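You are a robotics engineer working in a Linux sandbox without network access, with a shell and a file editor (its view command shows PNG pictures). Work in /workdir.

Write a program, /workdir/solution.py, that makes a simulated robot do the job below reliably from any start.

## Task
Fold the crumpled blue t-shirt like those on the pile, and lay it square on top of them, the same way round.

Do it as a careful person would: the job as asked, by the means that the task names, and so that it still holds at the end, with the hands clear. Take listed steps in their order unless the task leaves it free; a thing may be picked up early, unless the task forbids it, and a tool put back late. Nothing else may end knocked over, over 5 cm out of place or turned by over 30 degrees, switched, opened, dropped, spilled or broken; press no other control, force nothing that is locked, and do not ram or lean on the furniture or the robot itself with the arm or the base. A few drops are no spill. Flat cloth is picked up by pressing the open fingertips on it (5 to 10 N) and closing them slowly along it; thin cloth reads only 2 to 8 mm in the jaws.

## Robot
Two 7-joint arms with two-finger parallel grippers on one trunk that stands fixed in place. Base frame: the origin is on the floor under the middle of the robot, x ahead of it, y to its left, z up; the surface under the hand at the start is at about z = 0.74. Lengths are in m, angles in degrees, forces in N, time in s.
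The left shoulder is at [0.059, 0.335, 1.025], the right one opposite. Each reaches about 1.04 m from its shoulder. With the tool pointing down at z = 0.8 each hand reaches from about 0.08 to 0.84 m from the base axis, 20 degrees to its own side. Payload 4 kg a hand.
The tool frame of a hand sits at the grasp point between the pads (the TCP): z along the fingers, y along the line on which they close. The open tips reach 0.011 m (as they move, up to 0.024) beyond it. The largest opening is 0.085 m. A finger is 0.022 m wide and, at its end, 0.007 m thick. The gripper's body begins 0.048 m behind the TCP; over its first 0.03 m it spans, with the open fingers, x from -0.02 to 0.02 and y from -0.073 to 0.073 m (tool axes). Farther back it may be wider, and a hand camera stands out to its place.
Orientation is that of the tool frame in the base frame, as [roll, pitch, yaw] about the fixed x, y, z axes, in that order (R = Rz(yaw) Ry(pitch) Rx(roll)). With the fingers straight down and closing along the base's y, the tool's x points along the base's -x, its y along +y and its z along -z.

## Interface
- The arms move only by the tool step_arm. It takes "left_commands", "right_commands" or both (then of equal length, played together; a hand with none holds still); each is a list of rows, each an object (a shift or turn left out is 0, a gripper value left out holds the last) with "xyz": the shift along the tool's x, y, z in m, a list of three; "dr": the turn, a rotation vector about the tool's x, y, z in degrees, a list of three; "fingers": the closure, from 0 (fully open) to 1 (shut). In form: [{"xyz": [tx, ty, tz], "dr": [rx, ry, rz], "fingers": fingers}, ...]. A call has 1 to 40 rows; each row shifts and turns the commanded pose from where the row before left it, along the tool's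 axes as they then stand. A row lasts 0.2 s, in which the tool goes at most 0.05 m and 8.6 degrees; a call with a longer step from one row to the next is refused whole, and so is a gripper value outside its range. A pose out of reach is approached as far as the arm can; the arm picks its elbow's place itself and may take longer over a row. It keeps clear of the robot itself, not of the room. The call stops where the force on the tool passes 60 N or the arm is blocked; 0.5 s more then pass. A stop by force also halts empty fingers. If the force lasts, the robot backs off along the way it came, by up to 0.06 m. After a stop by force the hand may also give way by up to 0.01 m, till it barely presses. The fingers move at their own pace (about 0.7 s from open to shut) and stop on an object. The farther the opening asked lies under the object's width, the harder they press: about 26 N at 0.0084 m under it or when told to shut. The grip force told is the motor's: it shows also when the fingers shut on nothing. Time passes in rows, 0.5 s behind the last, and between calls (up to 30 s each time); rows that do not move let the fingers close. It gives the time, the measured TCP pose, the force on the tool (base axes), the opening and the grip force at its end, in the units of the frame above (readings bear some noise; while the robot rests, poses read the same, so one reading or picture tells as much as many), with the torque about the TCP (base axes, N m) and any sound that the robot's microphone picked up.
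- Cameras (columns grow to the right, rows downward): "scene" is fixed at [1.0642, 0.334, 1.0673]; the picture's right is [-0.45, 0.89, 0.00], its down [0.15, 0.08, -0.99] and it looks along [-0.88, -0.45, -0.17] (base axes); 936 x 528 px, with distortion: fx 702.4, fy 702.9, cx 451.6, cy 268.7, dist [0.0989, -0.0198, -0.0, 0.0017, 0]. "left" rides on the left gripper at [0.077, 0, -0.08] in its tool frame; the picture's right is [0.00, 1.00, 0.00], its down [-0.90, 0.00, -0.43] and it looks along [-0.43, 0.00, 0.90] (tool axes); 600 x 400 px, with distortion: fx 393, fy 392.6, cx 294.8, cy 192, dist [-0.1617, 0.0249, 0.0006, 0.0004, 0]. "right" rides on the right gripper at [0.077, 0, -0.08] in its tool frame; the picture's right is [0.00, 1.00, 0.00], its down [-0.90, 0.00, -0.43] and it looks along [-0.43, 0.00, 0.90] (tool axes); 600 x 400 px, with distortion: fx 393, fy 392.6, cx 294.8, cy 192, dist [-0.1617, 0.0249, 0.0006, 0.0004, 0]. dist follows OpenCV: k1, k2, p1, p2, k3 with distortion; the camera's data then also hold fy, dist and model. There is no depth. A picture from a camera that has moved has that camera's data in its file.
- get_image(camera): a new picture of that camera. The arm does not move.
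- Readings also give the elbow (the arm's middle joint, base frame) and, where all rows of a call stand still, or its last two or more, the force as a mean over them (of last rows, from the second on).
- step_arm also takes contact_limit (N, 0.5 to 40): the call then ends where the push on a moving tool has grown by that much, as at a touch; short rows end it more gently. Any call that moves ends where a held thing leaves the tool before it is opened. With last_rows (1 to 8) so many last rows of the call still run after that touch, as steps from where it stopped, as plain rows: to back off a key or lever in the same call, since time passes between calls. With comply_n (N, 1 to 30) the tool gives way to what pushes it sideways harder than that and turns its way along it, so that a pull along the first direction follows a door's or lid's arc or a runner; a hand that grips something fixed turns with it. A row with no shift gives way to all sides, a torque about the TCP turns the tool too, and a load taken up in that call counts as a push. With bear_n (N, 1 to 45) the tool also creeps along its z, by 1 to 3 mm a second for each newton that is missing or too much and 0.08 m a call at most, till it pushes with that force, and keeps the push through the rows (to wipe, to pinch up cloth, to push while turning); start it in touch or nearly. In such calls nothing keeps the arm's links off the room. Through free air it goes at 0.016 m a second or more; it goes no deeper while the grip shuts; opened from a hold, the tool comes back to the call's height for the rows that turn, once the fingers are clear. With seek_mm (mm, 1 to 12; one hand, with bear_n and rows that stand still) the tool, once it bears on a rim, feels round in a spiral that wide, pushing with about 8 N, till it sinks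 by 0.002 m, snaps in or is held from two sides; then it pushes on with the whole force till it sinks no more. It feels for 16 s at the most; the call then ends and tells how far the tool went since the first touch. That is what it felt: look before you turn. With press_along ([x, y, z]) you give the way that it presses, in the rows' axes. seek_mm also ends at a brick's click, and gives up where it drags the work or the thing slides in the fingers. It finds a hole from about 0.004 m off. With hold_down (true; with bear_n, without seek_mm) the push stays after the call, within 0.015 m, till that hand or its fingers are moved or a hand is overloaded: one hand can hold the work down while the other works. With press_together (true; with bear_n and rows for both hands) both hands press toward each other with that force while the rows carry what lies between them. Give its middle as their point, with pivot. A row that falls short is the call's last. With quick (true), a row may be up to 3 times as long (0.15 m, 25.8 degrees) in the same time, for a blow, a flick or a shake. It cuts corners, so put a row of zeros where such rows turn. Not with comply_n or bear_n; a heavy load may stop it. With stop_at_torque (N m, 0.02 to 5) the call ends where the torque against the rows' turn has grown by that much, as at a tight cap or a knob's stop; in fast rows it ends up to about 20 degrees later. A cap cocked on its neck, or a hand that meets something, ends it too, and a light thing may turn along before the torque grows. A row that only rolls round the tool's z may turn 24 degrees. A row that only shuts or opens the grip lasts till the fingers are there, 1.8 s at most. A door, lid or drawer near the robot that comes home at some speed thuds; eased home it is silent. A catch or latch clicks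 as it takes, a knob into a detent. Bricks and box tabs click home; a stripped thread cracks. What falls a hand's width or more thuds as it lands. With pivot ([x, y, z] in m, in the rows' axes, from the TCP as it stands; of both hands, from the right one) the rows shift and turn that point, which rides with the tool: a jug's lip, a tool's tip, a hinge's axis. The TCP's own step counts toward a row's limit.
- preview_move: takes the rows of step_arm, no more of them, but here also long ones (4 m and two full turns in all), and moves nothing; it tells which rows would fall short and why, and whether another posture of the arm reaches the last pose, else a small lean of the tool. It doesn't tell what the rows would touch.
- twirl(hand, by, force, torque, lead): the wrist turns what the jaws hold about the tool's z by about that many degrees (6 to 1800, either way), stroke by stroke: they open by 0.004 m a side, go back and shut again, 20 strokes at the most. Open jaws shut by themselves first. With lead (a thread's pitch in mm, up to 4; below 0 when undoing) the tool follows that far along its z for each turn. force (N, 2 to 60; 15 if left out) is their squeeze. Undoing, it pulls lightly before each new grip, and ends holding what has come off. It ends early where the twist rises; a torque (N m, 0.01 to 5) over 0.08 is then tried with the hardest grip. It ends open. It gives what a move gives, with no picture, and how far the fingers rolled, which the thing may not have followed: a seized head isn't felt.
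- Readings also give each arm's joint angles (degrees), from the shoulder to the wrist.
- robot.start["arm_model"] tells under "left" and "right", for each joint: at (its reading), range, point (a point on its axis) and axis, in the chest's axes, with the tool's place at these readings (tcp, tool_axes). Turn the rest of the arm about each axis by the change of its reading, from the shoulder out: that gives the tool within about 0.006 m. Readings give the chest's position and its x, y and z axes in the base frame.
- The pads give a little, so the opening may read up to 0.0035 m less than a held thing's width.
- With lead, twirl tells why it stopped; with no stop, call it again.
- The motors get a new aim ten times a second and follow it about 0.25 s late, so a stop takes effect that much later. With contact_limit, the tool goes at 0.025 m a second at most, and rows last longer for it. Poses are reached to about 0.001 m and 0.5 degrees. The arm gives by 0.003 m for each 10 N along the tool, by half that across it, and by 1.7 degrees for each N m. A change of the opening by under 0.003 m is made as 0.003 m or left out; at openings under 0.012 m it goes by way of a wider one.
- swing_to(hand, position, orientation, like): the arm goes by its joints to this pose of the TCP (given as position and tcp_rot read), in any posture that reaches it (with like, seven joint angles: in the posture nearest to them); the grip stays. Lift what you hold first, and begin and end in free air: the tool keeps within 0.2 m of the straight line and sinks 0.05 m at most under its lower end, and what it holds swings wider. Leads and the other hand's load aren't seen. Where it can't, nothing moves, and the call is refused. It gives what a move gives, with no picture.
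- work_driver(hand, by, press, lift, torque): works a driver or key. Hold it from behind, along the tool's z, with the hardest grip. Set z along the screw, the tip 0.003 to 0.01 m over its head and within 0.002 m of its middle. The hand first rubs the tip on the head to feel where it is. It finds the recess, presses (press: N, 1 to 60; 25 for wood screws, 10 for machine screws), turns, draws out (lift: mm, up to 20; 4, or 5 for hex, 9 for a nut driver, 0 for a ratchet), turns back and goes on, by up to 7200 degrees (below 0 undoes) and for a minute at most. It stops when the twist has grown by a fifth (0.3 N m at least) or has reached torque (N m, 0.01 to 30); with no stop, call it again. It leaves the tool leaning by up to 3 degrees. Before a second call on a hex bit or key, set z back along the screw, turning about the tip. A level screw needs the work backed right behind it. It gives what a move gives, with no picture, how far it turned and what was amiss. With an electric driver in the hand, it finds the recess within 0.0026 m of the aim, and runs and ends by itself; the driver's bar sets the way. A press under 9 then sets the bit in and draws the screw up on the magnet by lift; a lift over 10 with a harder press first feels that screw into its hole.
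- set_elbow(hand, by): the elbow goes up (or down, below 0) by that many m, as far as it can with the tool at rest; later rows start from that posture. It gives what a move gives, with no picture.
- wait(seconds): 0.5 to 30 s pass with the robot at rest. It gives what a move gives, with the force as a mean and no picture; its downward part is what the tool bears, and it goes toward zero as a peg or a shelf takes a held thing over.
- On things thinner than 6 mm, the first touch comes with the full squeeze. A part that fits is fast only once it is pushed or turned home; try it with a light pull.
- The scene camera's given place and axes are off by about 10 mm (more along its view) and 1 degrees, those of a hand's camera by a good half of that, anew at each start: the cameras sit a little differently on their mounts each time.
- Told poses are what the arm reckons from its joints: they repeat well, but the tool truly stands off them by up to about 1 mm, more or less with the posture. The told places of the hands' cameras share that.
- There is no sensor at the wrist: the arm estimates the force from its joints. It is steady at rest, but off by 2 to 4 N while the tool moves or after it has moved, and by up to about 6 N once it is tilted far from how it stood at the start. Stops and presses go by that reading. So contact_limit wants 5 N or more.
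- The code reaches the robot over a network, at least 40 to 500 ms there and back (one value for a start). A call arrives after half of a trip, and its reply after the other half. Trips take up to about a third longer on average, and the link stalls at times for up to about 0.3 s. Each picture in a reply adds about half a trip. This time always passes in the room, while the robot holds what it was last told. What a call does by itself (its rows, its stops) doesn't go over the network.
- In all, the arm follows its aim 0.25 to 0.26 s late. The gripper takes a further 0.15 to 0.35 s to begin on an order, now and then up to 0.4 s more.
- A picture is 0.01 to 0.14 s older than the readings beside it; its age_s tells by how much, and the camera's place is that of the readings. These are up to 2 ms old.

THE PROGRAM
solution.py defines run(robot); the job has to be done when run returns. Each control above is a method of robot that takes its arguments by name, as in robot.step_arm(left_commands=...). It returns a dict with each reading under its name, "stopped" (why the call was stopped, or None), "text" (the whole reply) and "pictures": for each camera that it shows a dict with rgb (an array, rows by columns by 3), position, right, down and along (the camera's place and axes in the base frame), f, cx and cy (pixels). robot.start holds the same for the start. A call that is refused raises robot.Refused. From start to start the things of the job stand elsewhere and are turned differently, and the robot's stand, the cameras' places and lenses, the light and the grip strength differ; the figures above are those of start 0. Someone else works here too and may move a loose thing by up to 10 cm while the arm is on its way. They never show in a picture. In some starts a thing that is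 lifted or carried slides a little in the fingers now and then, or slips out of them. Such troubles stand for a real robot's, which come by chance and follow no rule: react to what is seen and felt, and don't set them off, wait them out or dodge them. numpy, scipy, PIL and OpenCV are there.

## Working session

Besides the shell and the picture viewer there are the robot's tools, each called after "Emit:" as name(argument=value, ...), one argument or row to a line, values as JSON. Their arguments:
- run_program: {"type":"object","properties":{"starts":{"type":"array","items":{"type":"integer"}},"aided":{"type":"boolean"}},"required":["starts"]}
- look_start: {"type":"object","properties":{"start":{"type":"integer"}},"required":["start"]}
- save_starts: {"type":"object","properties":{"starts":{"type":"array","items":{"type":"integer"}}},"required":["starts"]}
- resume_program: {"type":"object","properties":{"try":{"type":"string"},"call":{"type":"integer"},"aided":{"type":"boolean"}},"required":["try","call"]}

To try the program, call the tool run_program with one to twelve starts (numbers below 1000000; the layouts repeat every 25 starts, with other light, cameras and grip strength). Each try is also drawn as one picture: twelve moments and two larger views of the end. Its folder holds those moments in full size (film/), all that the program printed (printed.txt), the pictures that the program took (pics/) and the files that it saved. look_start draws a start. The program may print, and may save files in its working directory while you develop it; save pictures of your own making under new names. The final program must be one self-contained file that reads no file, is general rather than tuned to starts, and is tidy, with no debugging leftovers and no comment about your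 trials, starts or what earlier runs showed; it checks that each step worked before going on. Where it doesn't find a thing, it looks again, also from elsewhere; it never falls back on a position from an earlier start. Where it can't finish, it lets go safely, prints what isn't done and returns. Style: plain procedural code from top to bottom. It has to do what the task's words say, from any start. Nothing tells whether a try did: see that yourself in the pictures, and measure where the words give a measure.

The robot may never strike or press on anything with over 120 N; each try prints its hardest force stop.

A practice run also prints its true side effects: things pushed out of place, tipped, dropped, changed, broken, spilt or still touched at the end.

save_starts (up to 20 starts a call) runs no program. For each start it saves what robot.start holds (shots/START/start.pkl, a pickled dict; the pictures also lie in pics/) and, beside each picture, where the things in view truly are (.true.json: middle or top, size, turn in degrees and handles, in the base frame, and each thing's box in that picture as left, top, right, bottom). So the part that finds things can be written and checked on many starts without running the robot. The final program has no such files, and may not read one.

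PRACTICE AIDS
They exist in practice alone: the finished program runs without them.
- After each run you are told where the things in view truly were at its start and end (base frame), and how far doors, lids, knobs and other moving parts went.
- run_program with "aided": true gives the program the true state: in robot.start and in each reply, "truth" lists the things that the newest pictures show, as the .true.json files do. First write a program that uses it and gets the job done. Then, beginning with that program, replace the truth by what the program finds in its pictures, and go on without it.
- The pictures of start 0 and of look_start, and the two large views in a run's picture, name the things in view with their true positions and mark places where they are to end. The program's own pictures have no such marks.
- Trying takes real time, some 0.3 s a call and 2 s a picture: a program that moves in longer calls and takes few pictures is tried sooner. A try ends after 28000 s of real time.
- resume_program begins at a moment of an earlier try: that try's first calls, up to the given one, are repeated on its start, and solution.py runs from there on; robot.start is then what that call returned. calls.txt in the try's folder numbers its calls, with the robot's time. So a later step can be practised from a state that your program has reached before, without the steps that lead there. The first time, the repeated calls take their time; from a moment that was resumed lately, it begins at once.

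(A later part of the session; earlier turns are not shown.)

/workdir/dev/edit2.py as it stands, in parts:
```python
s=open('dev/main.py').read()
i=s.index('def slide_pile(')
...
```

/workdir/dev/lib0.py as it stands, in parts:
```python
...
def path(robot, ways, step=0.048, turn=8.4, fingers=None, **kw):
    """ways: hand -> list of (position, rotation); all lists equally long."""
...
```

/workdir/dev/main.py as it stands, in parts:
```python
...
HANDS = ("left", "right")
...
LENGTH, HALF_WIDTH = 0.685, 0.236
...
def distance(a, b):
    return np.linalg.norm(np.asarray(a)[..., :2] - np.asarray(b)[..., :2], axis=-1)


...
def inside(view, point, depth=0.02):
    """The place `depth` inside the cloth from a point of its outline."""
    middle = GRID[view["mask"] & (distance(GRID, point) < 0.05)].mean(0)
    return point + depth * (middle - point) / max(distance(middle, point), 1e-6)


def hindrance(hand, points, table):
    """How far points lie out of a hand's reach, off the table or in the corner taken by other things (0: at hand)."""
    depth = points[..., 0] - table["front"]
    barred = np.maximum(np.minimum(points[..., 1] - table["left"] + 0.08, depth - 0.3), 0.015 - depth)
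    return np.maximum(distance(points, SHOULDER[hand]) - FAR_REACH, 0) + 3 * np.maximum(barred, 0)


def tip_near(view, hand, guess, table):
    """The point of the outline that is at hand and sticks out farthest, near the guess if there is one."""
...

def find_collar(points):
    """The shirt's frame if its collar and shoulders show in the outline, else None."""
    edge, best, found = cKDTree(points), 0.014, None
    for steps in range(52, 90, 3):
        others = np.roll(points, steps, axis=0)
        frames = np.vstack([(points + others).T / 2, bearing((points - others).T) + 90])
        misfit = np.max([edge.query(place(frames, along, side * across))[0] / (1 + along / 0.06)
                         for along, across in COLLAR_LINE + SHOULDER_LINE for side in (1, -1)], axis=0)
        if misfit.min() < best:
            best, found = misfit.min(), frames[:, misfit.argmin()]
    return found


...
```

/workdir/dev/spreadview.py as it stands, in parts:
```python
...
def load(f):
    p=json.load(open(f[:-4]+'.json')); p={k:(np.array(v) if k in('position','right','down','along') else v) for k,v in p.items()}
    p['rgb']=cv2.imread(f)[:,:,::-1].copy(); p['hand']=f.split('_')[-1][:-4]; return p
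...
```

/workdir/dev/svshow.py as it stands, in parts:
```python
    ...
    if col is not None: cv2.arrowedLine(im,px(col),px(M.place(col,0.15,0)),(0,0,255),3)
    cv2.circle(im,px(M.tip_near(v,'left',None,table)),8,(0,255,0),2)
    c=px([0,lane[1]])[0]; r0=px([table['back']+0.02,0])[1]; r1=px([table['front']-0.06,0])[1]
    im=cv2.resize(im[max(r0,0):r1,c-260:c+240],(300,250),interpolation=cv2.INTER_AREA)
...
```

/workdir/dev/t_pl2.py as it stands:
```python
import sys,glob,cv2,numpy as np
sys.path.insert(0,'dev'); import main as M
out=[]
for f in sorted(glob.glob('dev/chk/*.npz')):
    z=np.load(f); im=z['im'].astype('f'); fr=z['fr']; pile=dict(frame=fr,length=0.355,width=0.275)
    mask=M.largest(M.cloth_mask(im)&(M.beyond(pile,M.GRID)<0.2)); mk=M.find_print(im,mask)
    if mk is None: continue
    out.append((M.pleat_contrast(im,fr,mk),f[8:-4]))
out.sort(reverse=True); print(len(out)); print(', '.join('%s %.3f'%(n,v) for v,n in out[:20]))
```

View /workdir/dev/m.png

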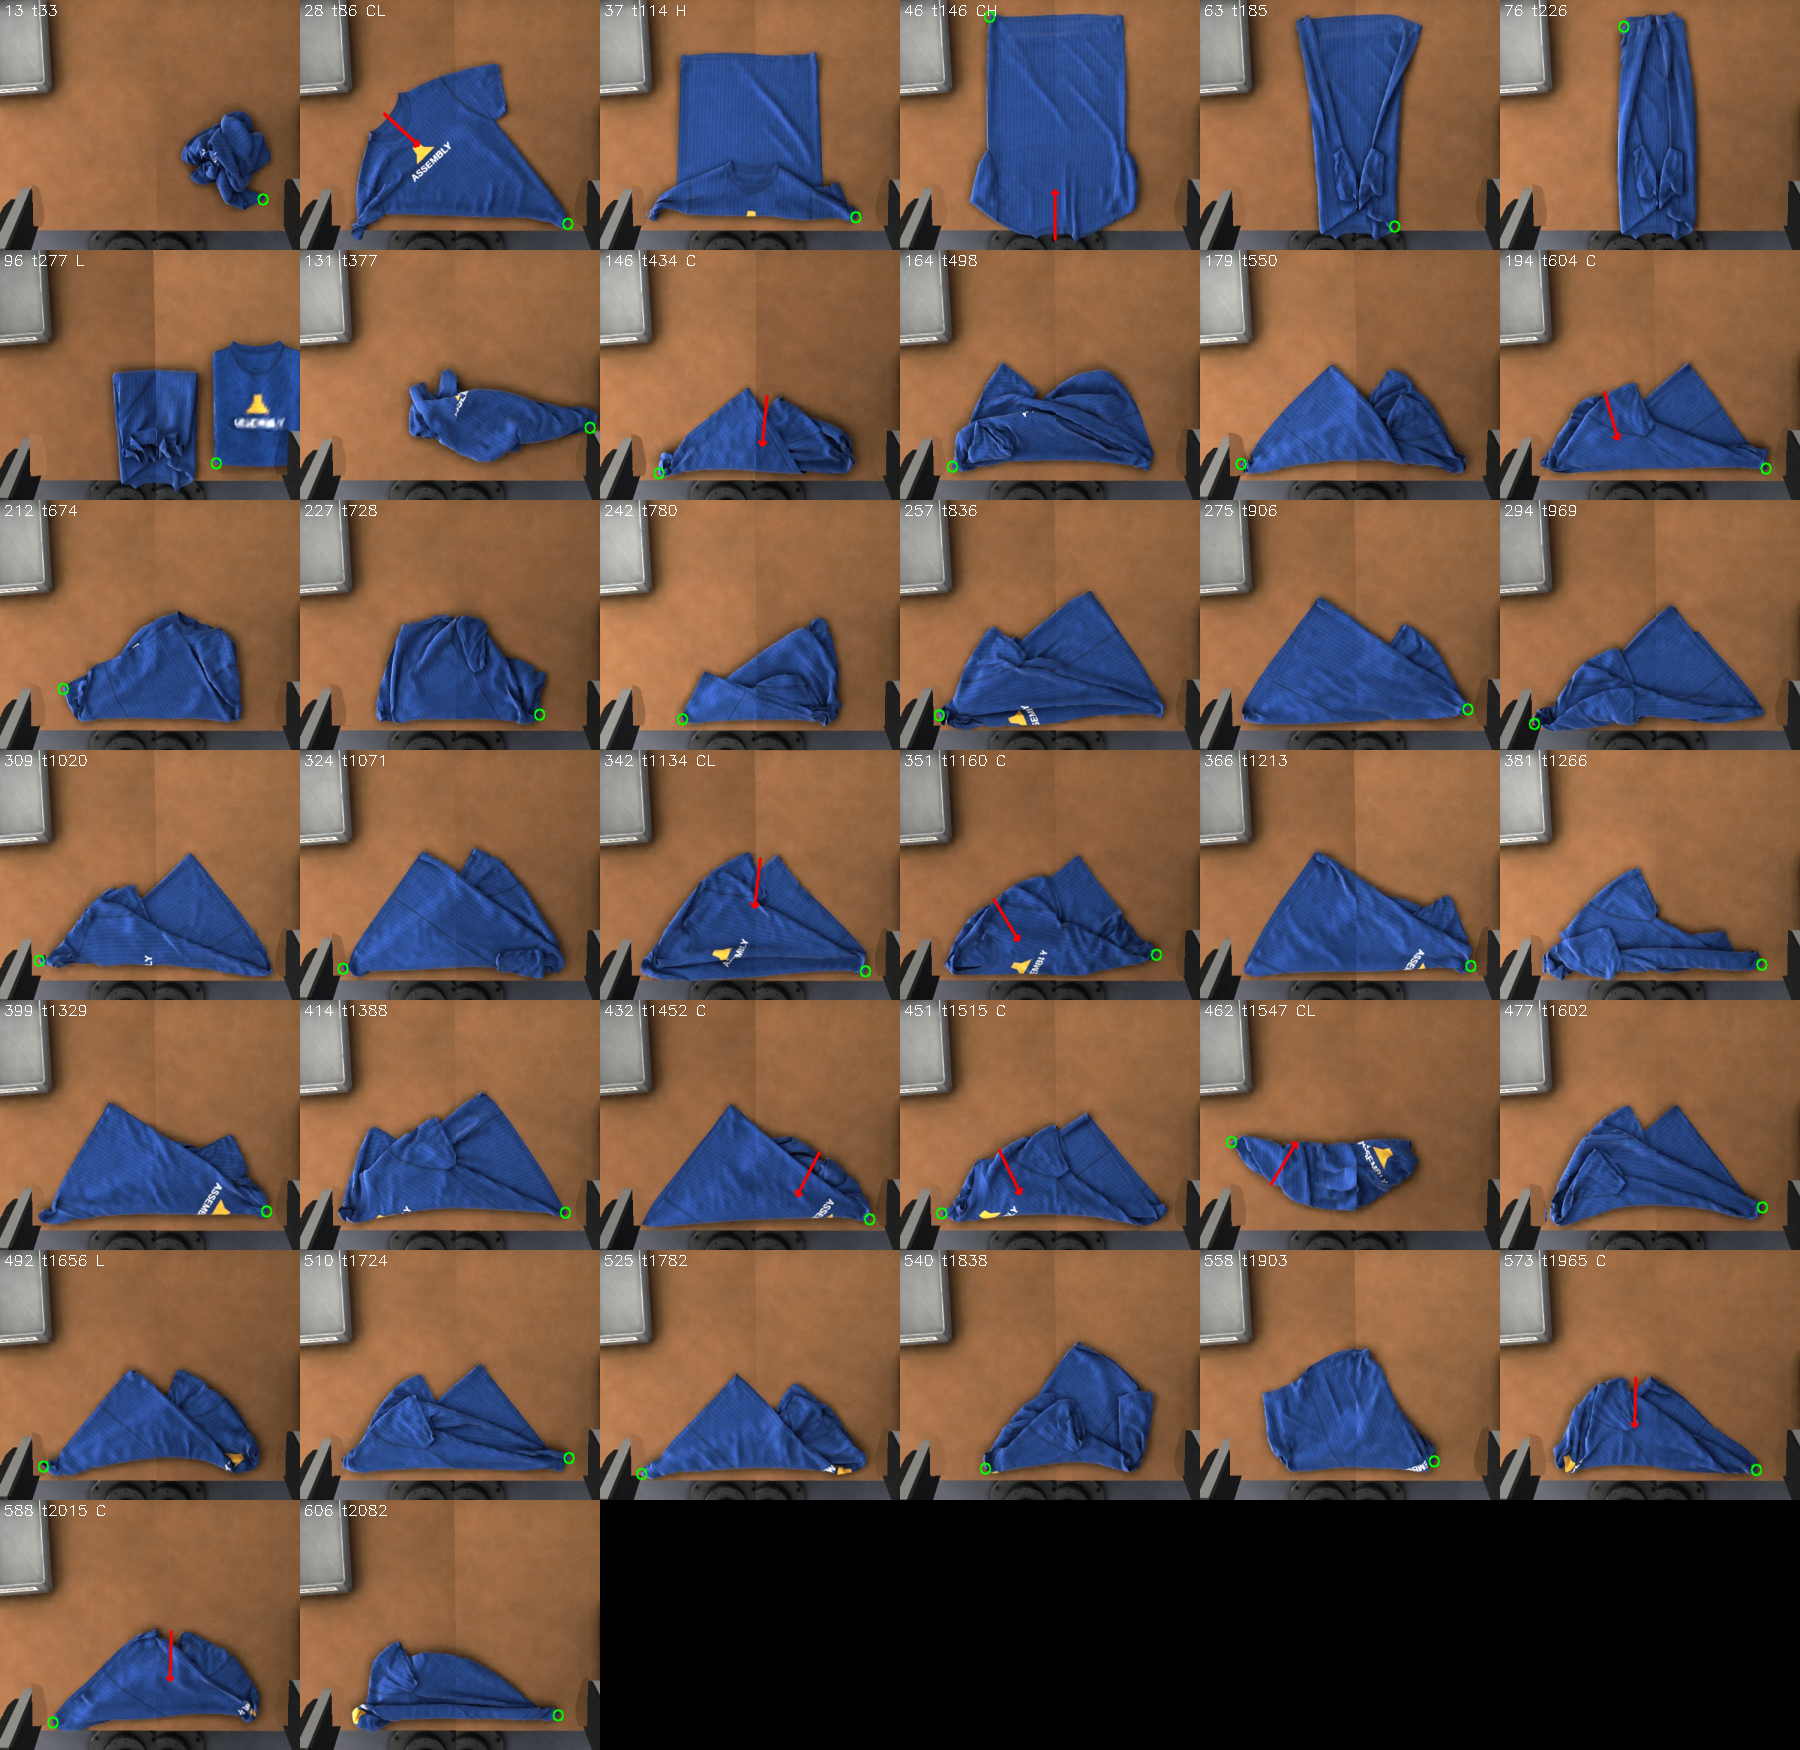

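```bash
cd /workdir; for d in runs/035_*; do echo $d $(stat -c %y $d/film.png | cut -c12-19) $(ls -tr $d/pics | head -1) $(stat -c %y $d/pics/$(ls -tr $d/pics | head -1) | cut -c12-19) $(stat -c %y $d/pics/$(ls -t $d/pics | head -1) | cut -c12-19); done; nproc; python3 dev/replay.py 035 2>&1 | cut -c1-170; python3 dev/t_pl2.py
```

```text
runs/035_start2012 00:00:00 130_right.png 00:00:00 00:00:00
runs/035_start2013 00:00:00 310_right.png 00:00:00 00:00:00
runs/035_start2014 00:00:00 158_right.png 00:00:00 00:00:00
runs/035_start2015 00:00:00 677_right.png 00:00:00 00:00:00
runs/035_start2016 00:00:00 163_right.png 00:00:00 00:00:00
runs/035_start2017 00:00:00 126_right.png 00:00:00 00:00:00
runs/035_start2018 00:00:00 324_right.png 00:00:00 00:00:00
runs/035_start2019 00:00:00 145_right.png 00:00:00 00:00:00
runs/035_start2020 00:00:00 146_right.png 00:00:00 00:00:00
runs/035_start2021 00:00:00 126_right.png 00:00:00 00:00:00
runs/035_start2022 00:00:00 130_right.png 00:00:00 00:00:00
runs/035_start2023 00:00:00 122_right.png 00:00:00 00:00:00
2
2012 #92 END   table 0.356 x 0.272 | logo  0.016 -0.003 turn -1.6 beyond 0.011 | near -0.189 far 0.186 left 0.145 right -0.141 bulge 0.003 0.002
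2013 #108      table 0.373 x 0.280 | logo  0.041 -0.004 turn  0.4 beyond 0.031 | near -0.209 far 0.192 left 0.151 right -0.145 bulge 0.011 0.005
2013 #244 END  table 0.364 x 0.274 | logo  0.020  0.007 turn  4.1 beyond 0.018 | near -0.185 far 0.192 left 0.143 right -0.155 bulge 0.001 0.000
2014 #108 END  table 0.367 x 0.277 | logo  0.026 -0.007 turn -2.0 beyond 0.014 | near -0.190 far 0.192 left 0.149 right -0.147 bulge 0.006 0.003
2015 #102 END  table 0.364 x 0.282 | logo  0.024  0.004 turn  2.6 beyond 0.021 | near -0.192 far 0.183 left 0.158 right -0.144 bulge 0.020 0.002
2016 #112 END  table 0.370 x 0.274 | logo  0.028  0.007 turn  0.6 beyond 0.015 | near -0.181 far 0.192 left 0.145 right -0.142 bulge 0.002 0.003
2017 #86 END   table 0.363 x 0.274 | logo  0.022 -0.002 turn  4.2 beyond 0.010 | near -0.187 far 0.185 left 0.147 right -0.144 bulge 0.003 0.002
2018 #99       table 0.362 x 0.275 | logo  0.009 -0.005 turn  1.1 beyond 0.021 | near -0.199 far 0.176 left 0.145 right -0.147 bulge 0.001 0.002
2018 #259 END  table 0.350 x 0.283 | logo  0.027  0.007 turn  2.0 beyond 0.016 | near -0.194 far 0.188 left 0.144 right -0.142 bulge 0.005 0.004
2019 #96 END   table 0.359 x 0.286 | logo  0.028 -0.003 turn -0.7 beyond 0.012 | near -0.179 far 0.190 left 0.144 right -0.150 bulge 0.005 0.008
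2020 #96 END   table 0.362 x 0.290 | logo  0.041  0.004 turn  4.9 beyond 0.015 | near -0.186 far 0.192 left 0.152 right -0.140 bulge 0.004 0.000
2021 #89 END   table 0.373 x 0.276 | logo  0.039  0.000 turn -0.2 beyond 0.017 | near -0.186 far 0.190 left 0.146 right -0.154 bulge 0.003 0.004
2022 #92 END   table 0.356 x 0.293 | logo  0.021  0.008 turn  4.2 beyond 0.021 | near -0.189 far 0.183 left 0.149 right -0.158 bulge 0.005 0.015
2023 #86 END   table 0.367 x 0.288 | logo  0.029 -0.007 turn -0.8 beyond 0.018 | near -0.197 far 0.191 left 0.146 right -0.143 bulge 0.003 0.000
85
026_1015_1 0.114, 034_2002_86 0.090, 034_2008_104 0.069, 035_2018_99 0.067, 032_1033_0 0.060, 033_1090_0 0.048, 026_1016_0 0.047, 026_1019_0 0.047, 026_1017_0 0.042, 026_1011_0 0.042, 033_1082_0 0.036, 025_601_1 0.034, 035_2012_92 0.029, 033_1085_0 0.029, 034_2010_96 0.027, 035_2016_112 0.026, 033_1090_1 0.026, 035_2021_89 0.024, 035_2014_108 0.024, 032_1035_0 0.023
```

View /workdir/dev/m.png

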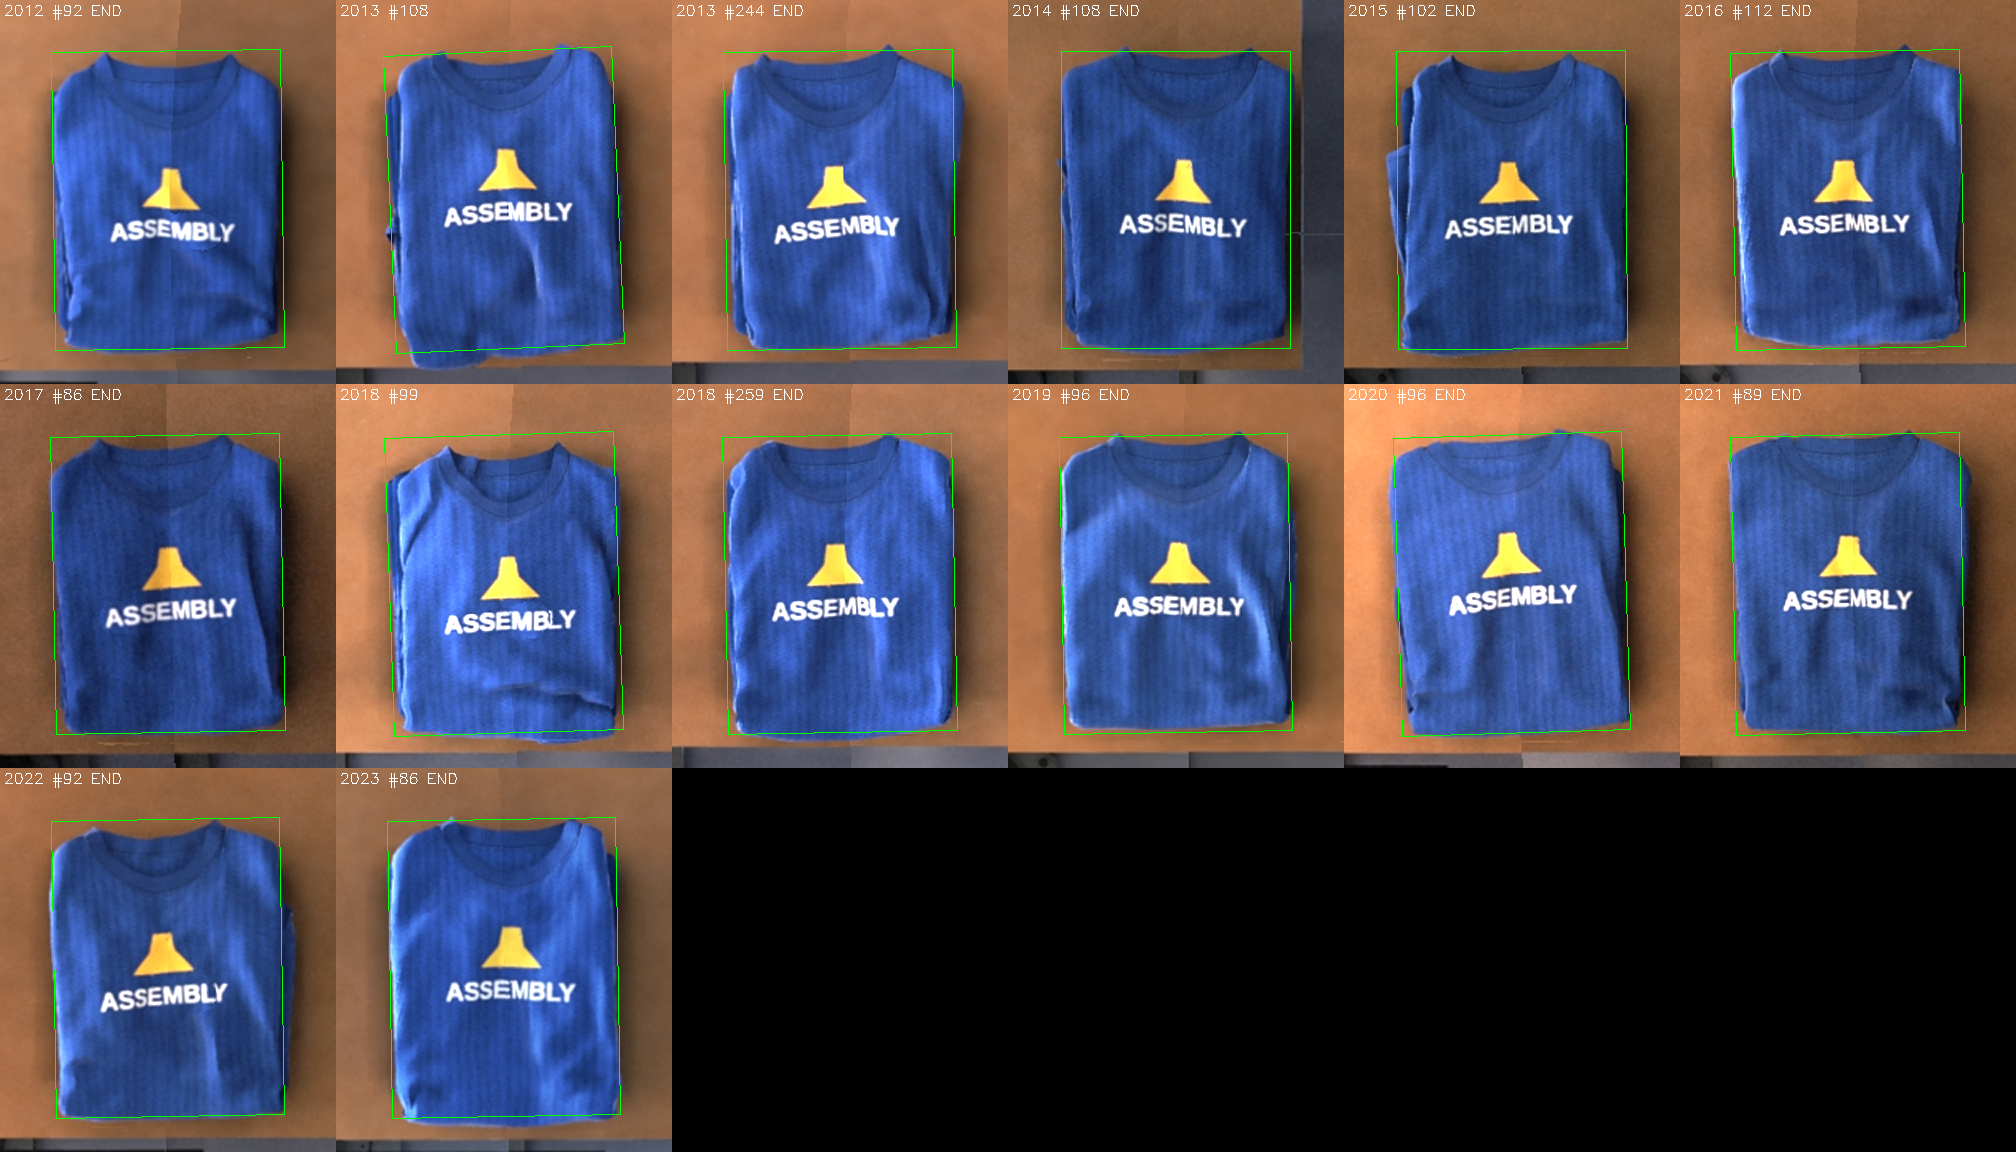

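```bash
cd /workdir; cat > dev/svbig.py <<'EOF'
import sys,cv2,numpy as np,pickle
sys.path.insert(0,'dev'); import main as M
D=pickle.load(open('dev/sv_%s.pkl'%sys.argv[1],'rb')); table,pile,lane=D['table'],D['pile'],D['lane']
want=[int(a) for a in sys.argv[2:]]; ims=[]
px=lambda p:(int((1.25-p[1])/.002),int((1.2-p[0])/.002))
for o in D['out']:
    if o['call'] not in want: continue
    im=np.clip(255*(o['im'][:,:,::-1]/255.*1.7)**0.9,0,255).astype(np.uint8).copy()
    c=px([0,lane[1]])[0]; r1=px([table['front']-0.02,0])[1]
    im=cv2.resize(im[r1-270:r1,c-215:c+235],None,fx=1.4,fy=1.4,interpolation=cv2.INTER_CUBIC)
    cv2.putText(im,'%d'%o['call'],(3,15),0,0.5,(255,255,255),1); ims.append(im)
while len(ims)%3: ims.append(np.zeros_like(ims[0]))
cv2.imwrite('dev/m.png',np.vstack([np.hstack(ims[i:i+3]) for i in range(0,len(ims),3)]))
EOF
python3 dev/svbig.py 2015 164 194 294 309 381 414 477 540 606
```

```text
(no output)
```

View /workdir/dev/m.png

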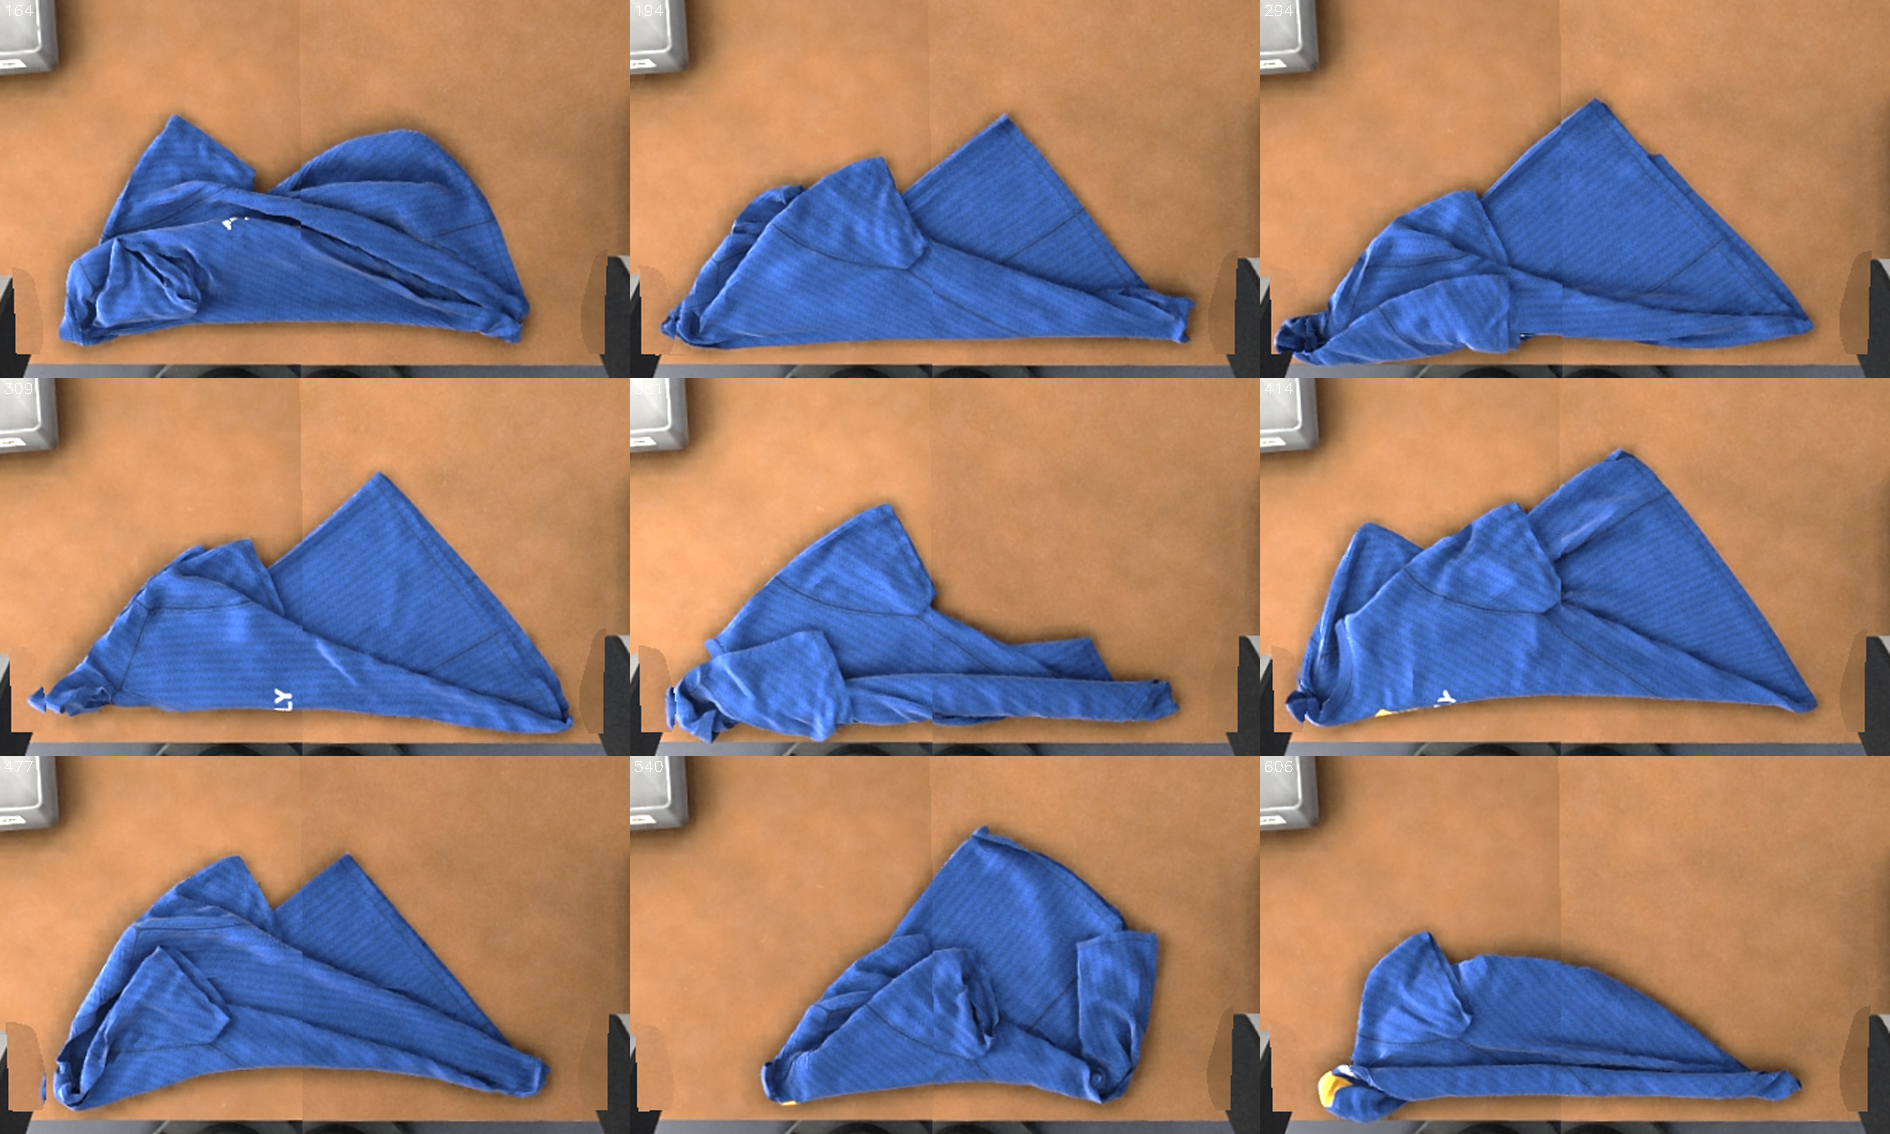

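```bash
cd /workdir; python3 - <<'EOF'
s=open('dev/main.py').read()
s=s.replace('''def find_collar(points):''','''def find_hem(points, table):
    """Each hand's end of the outline's straightest edge that is as long as the hem and at hand, or None."""
    corners = cv2.approxPolyDP(cv2.convexHull(points.astype(np.float32)), 0.025, True)[:, 0].astype(float)
    edge, best, found = cKDTree(points), 0.028, None
    for pair in zip(corners, np.roll(corners, 1, axis=0)):
        hem = dict(zip(HANDS, sorted(pair, key=lambda corner: -corner[1])))
        bend = edge.query(np.linspace(*pair, 20))[0].max()
        if (bend < best and -0.07 < distance(*pair) - 2 * HALF_WIDTH < 0.04 and hem["left"][1] - hem["right"][1] > 0.15
                and all(hindrance(hand, hem[hand], table) < 0.05 for hand in HANDS)):
            best, found = bend, hem
    return found


def find_collar(points):''')
open('dev/main.py','w').write(s)
s=open('dev/svshow.py').read()
s=s.replace("    c=px([0,lane[1]])[0]","    hm=M.find_hem(v['outline'],table)\n    if hm:\n        cv2.circle(im,px(M.inside(v,hm['left'],0.03)),9,(0,255,255),3); cv2.circle(im,px(M.inside(v,hm['right'],0.03)),9,(255,0,255),3)\n    c=px([0,lane[1]])[0]").replace("    cv2.circle(im,px(M.tip_near(v,'left',None,table)),8,(0,255,0),2)\n","")
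open('dev/svshow.py','w').write(s)
EOF
python3 dev/svshow.py 2015 120 700; (for s in 2013 2018; do python3 dev/spreadview.py 035 $s; done >/dev/null 2>&1 &) ; (for s in 2002 2005 2006 2009; do python3 dev/spreadview.py 034 $s; done >/dev/null 2>&1 &)
```

```text
(no output)
```

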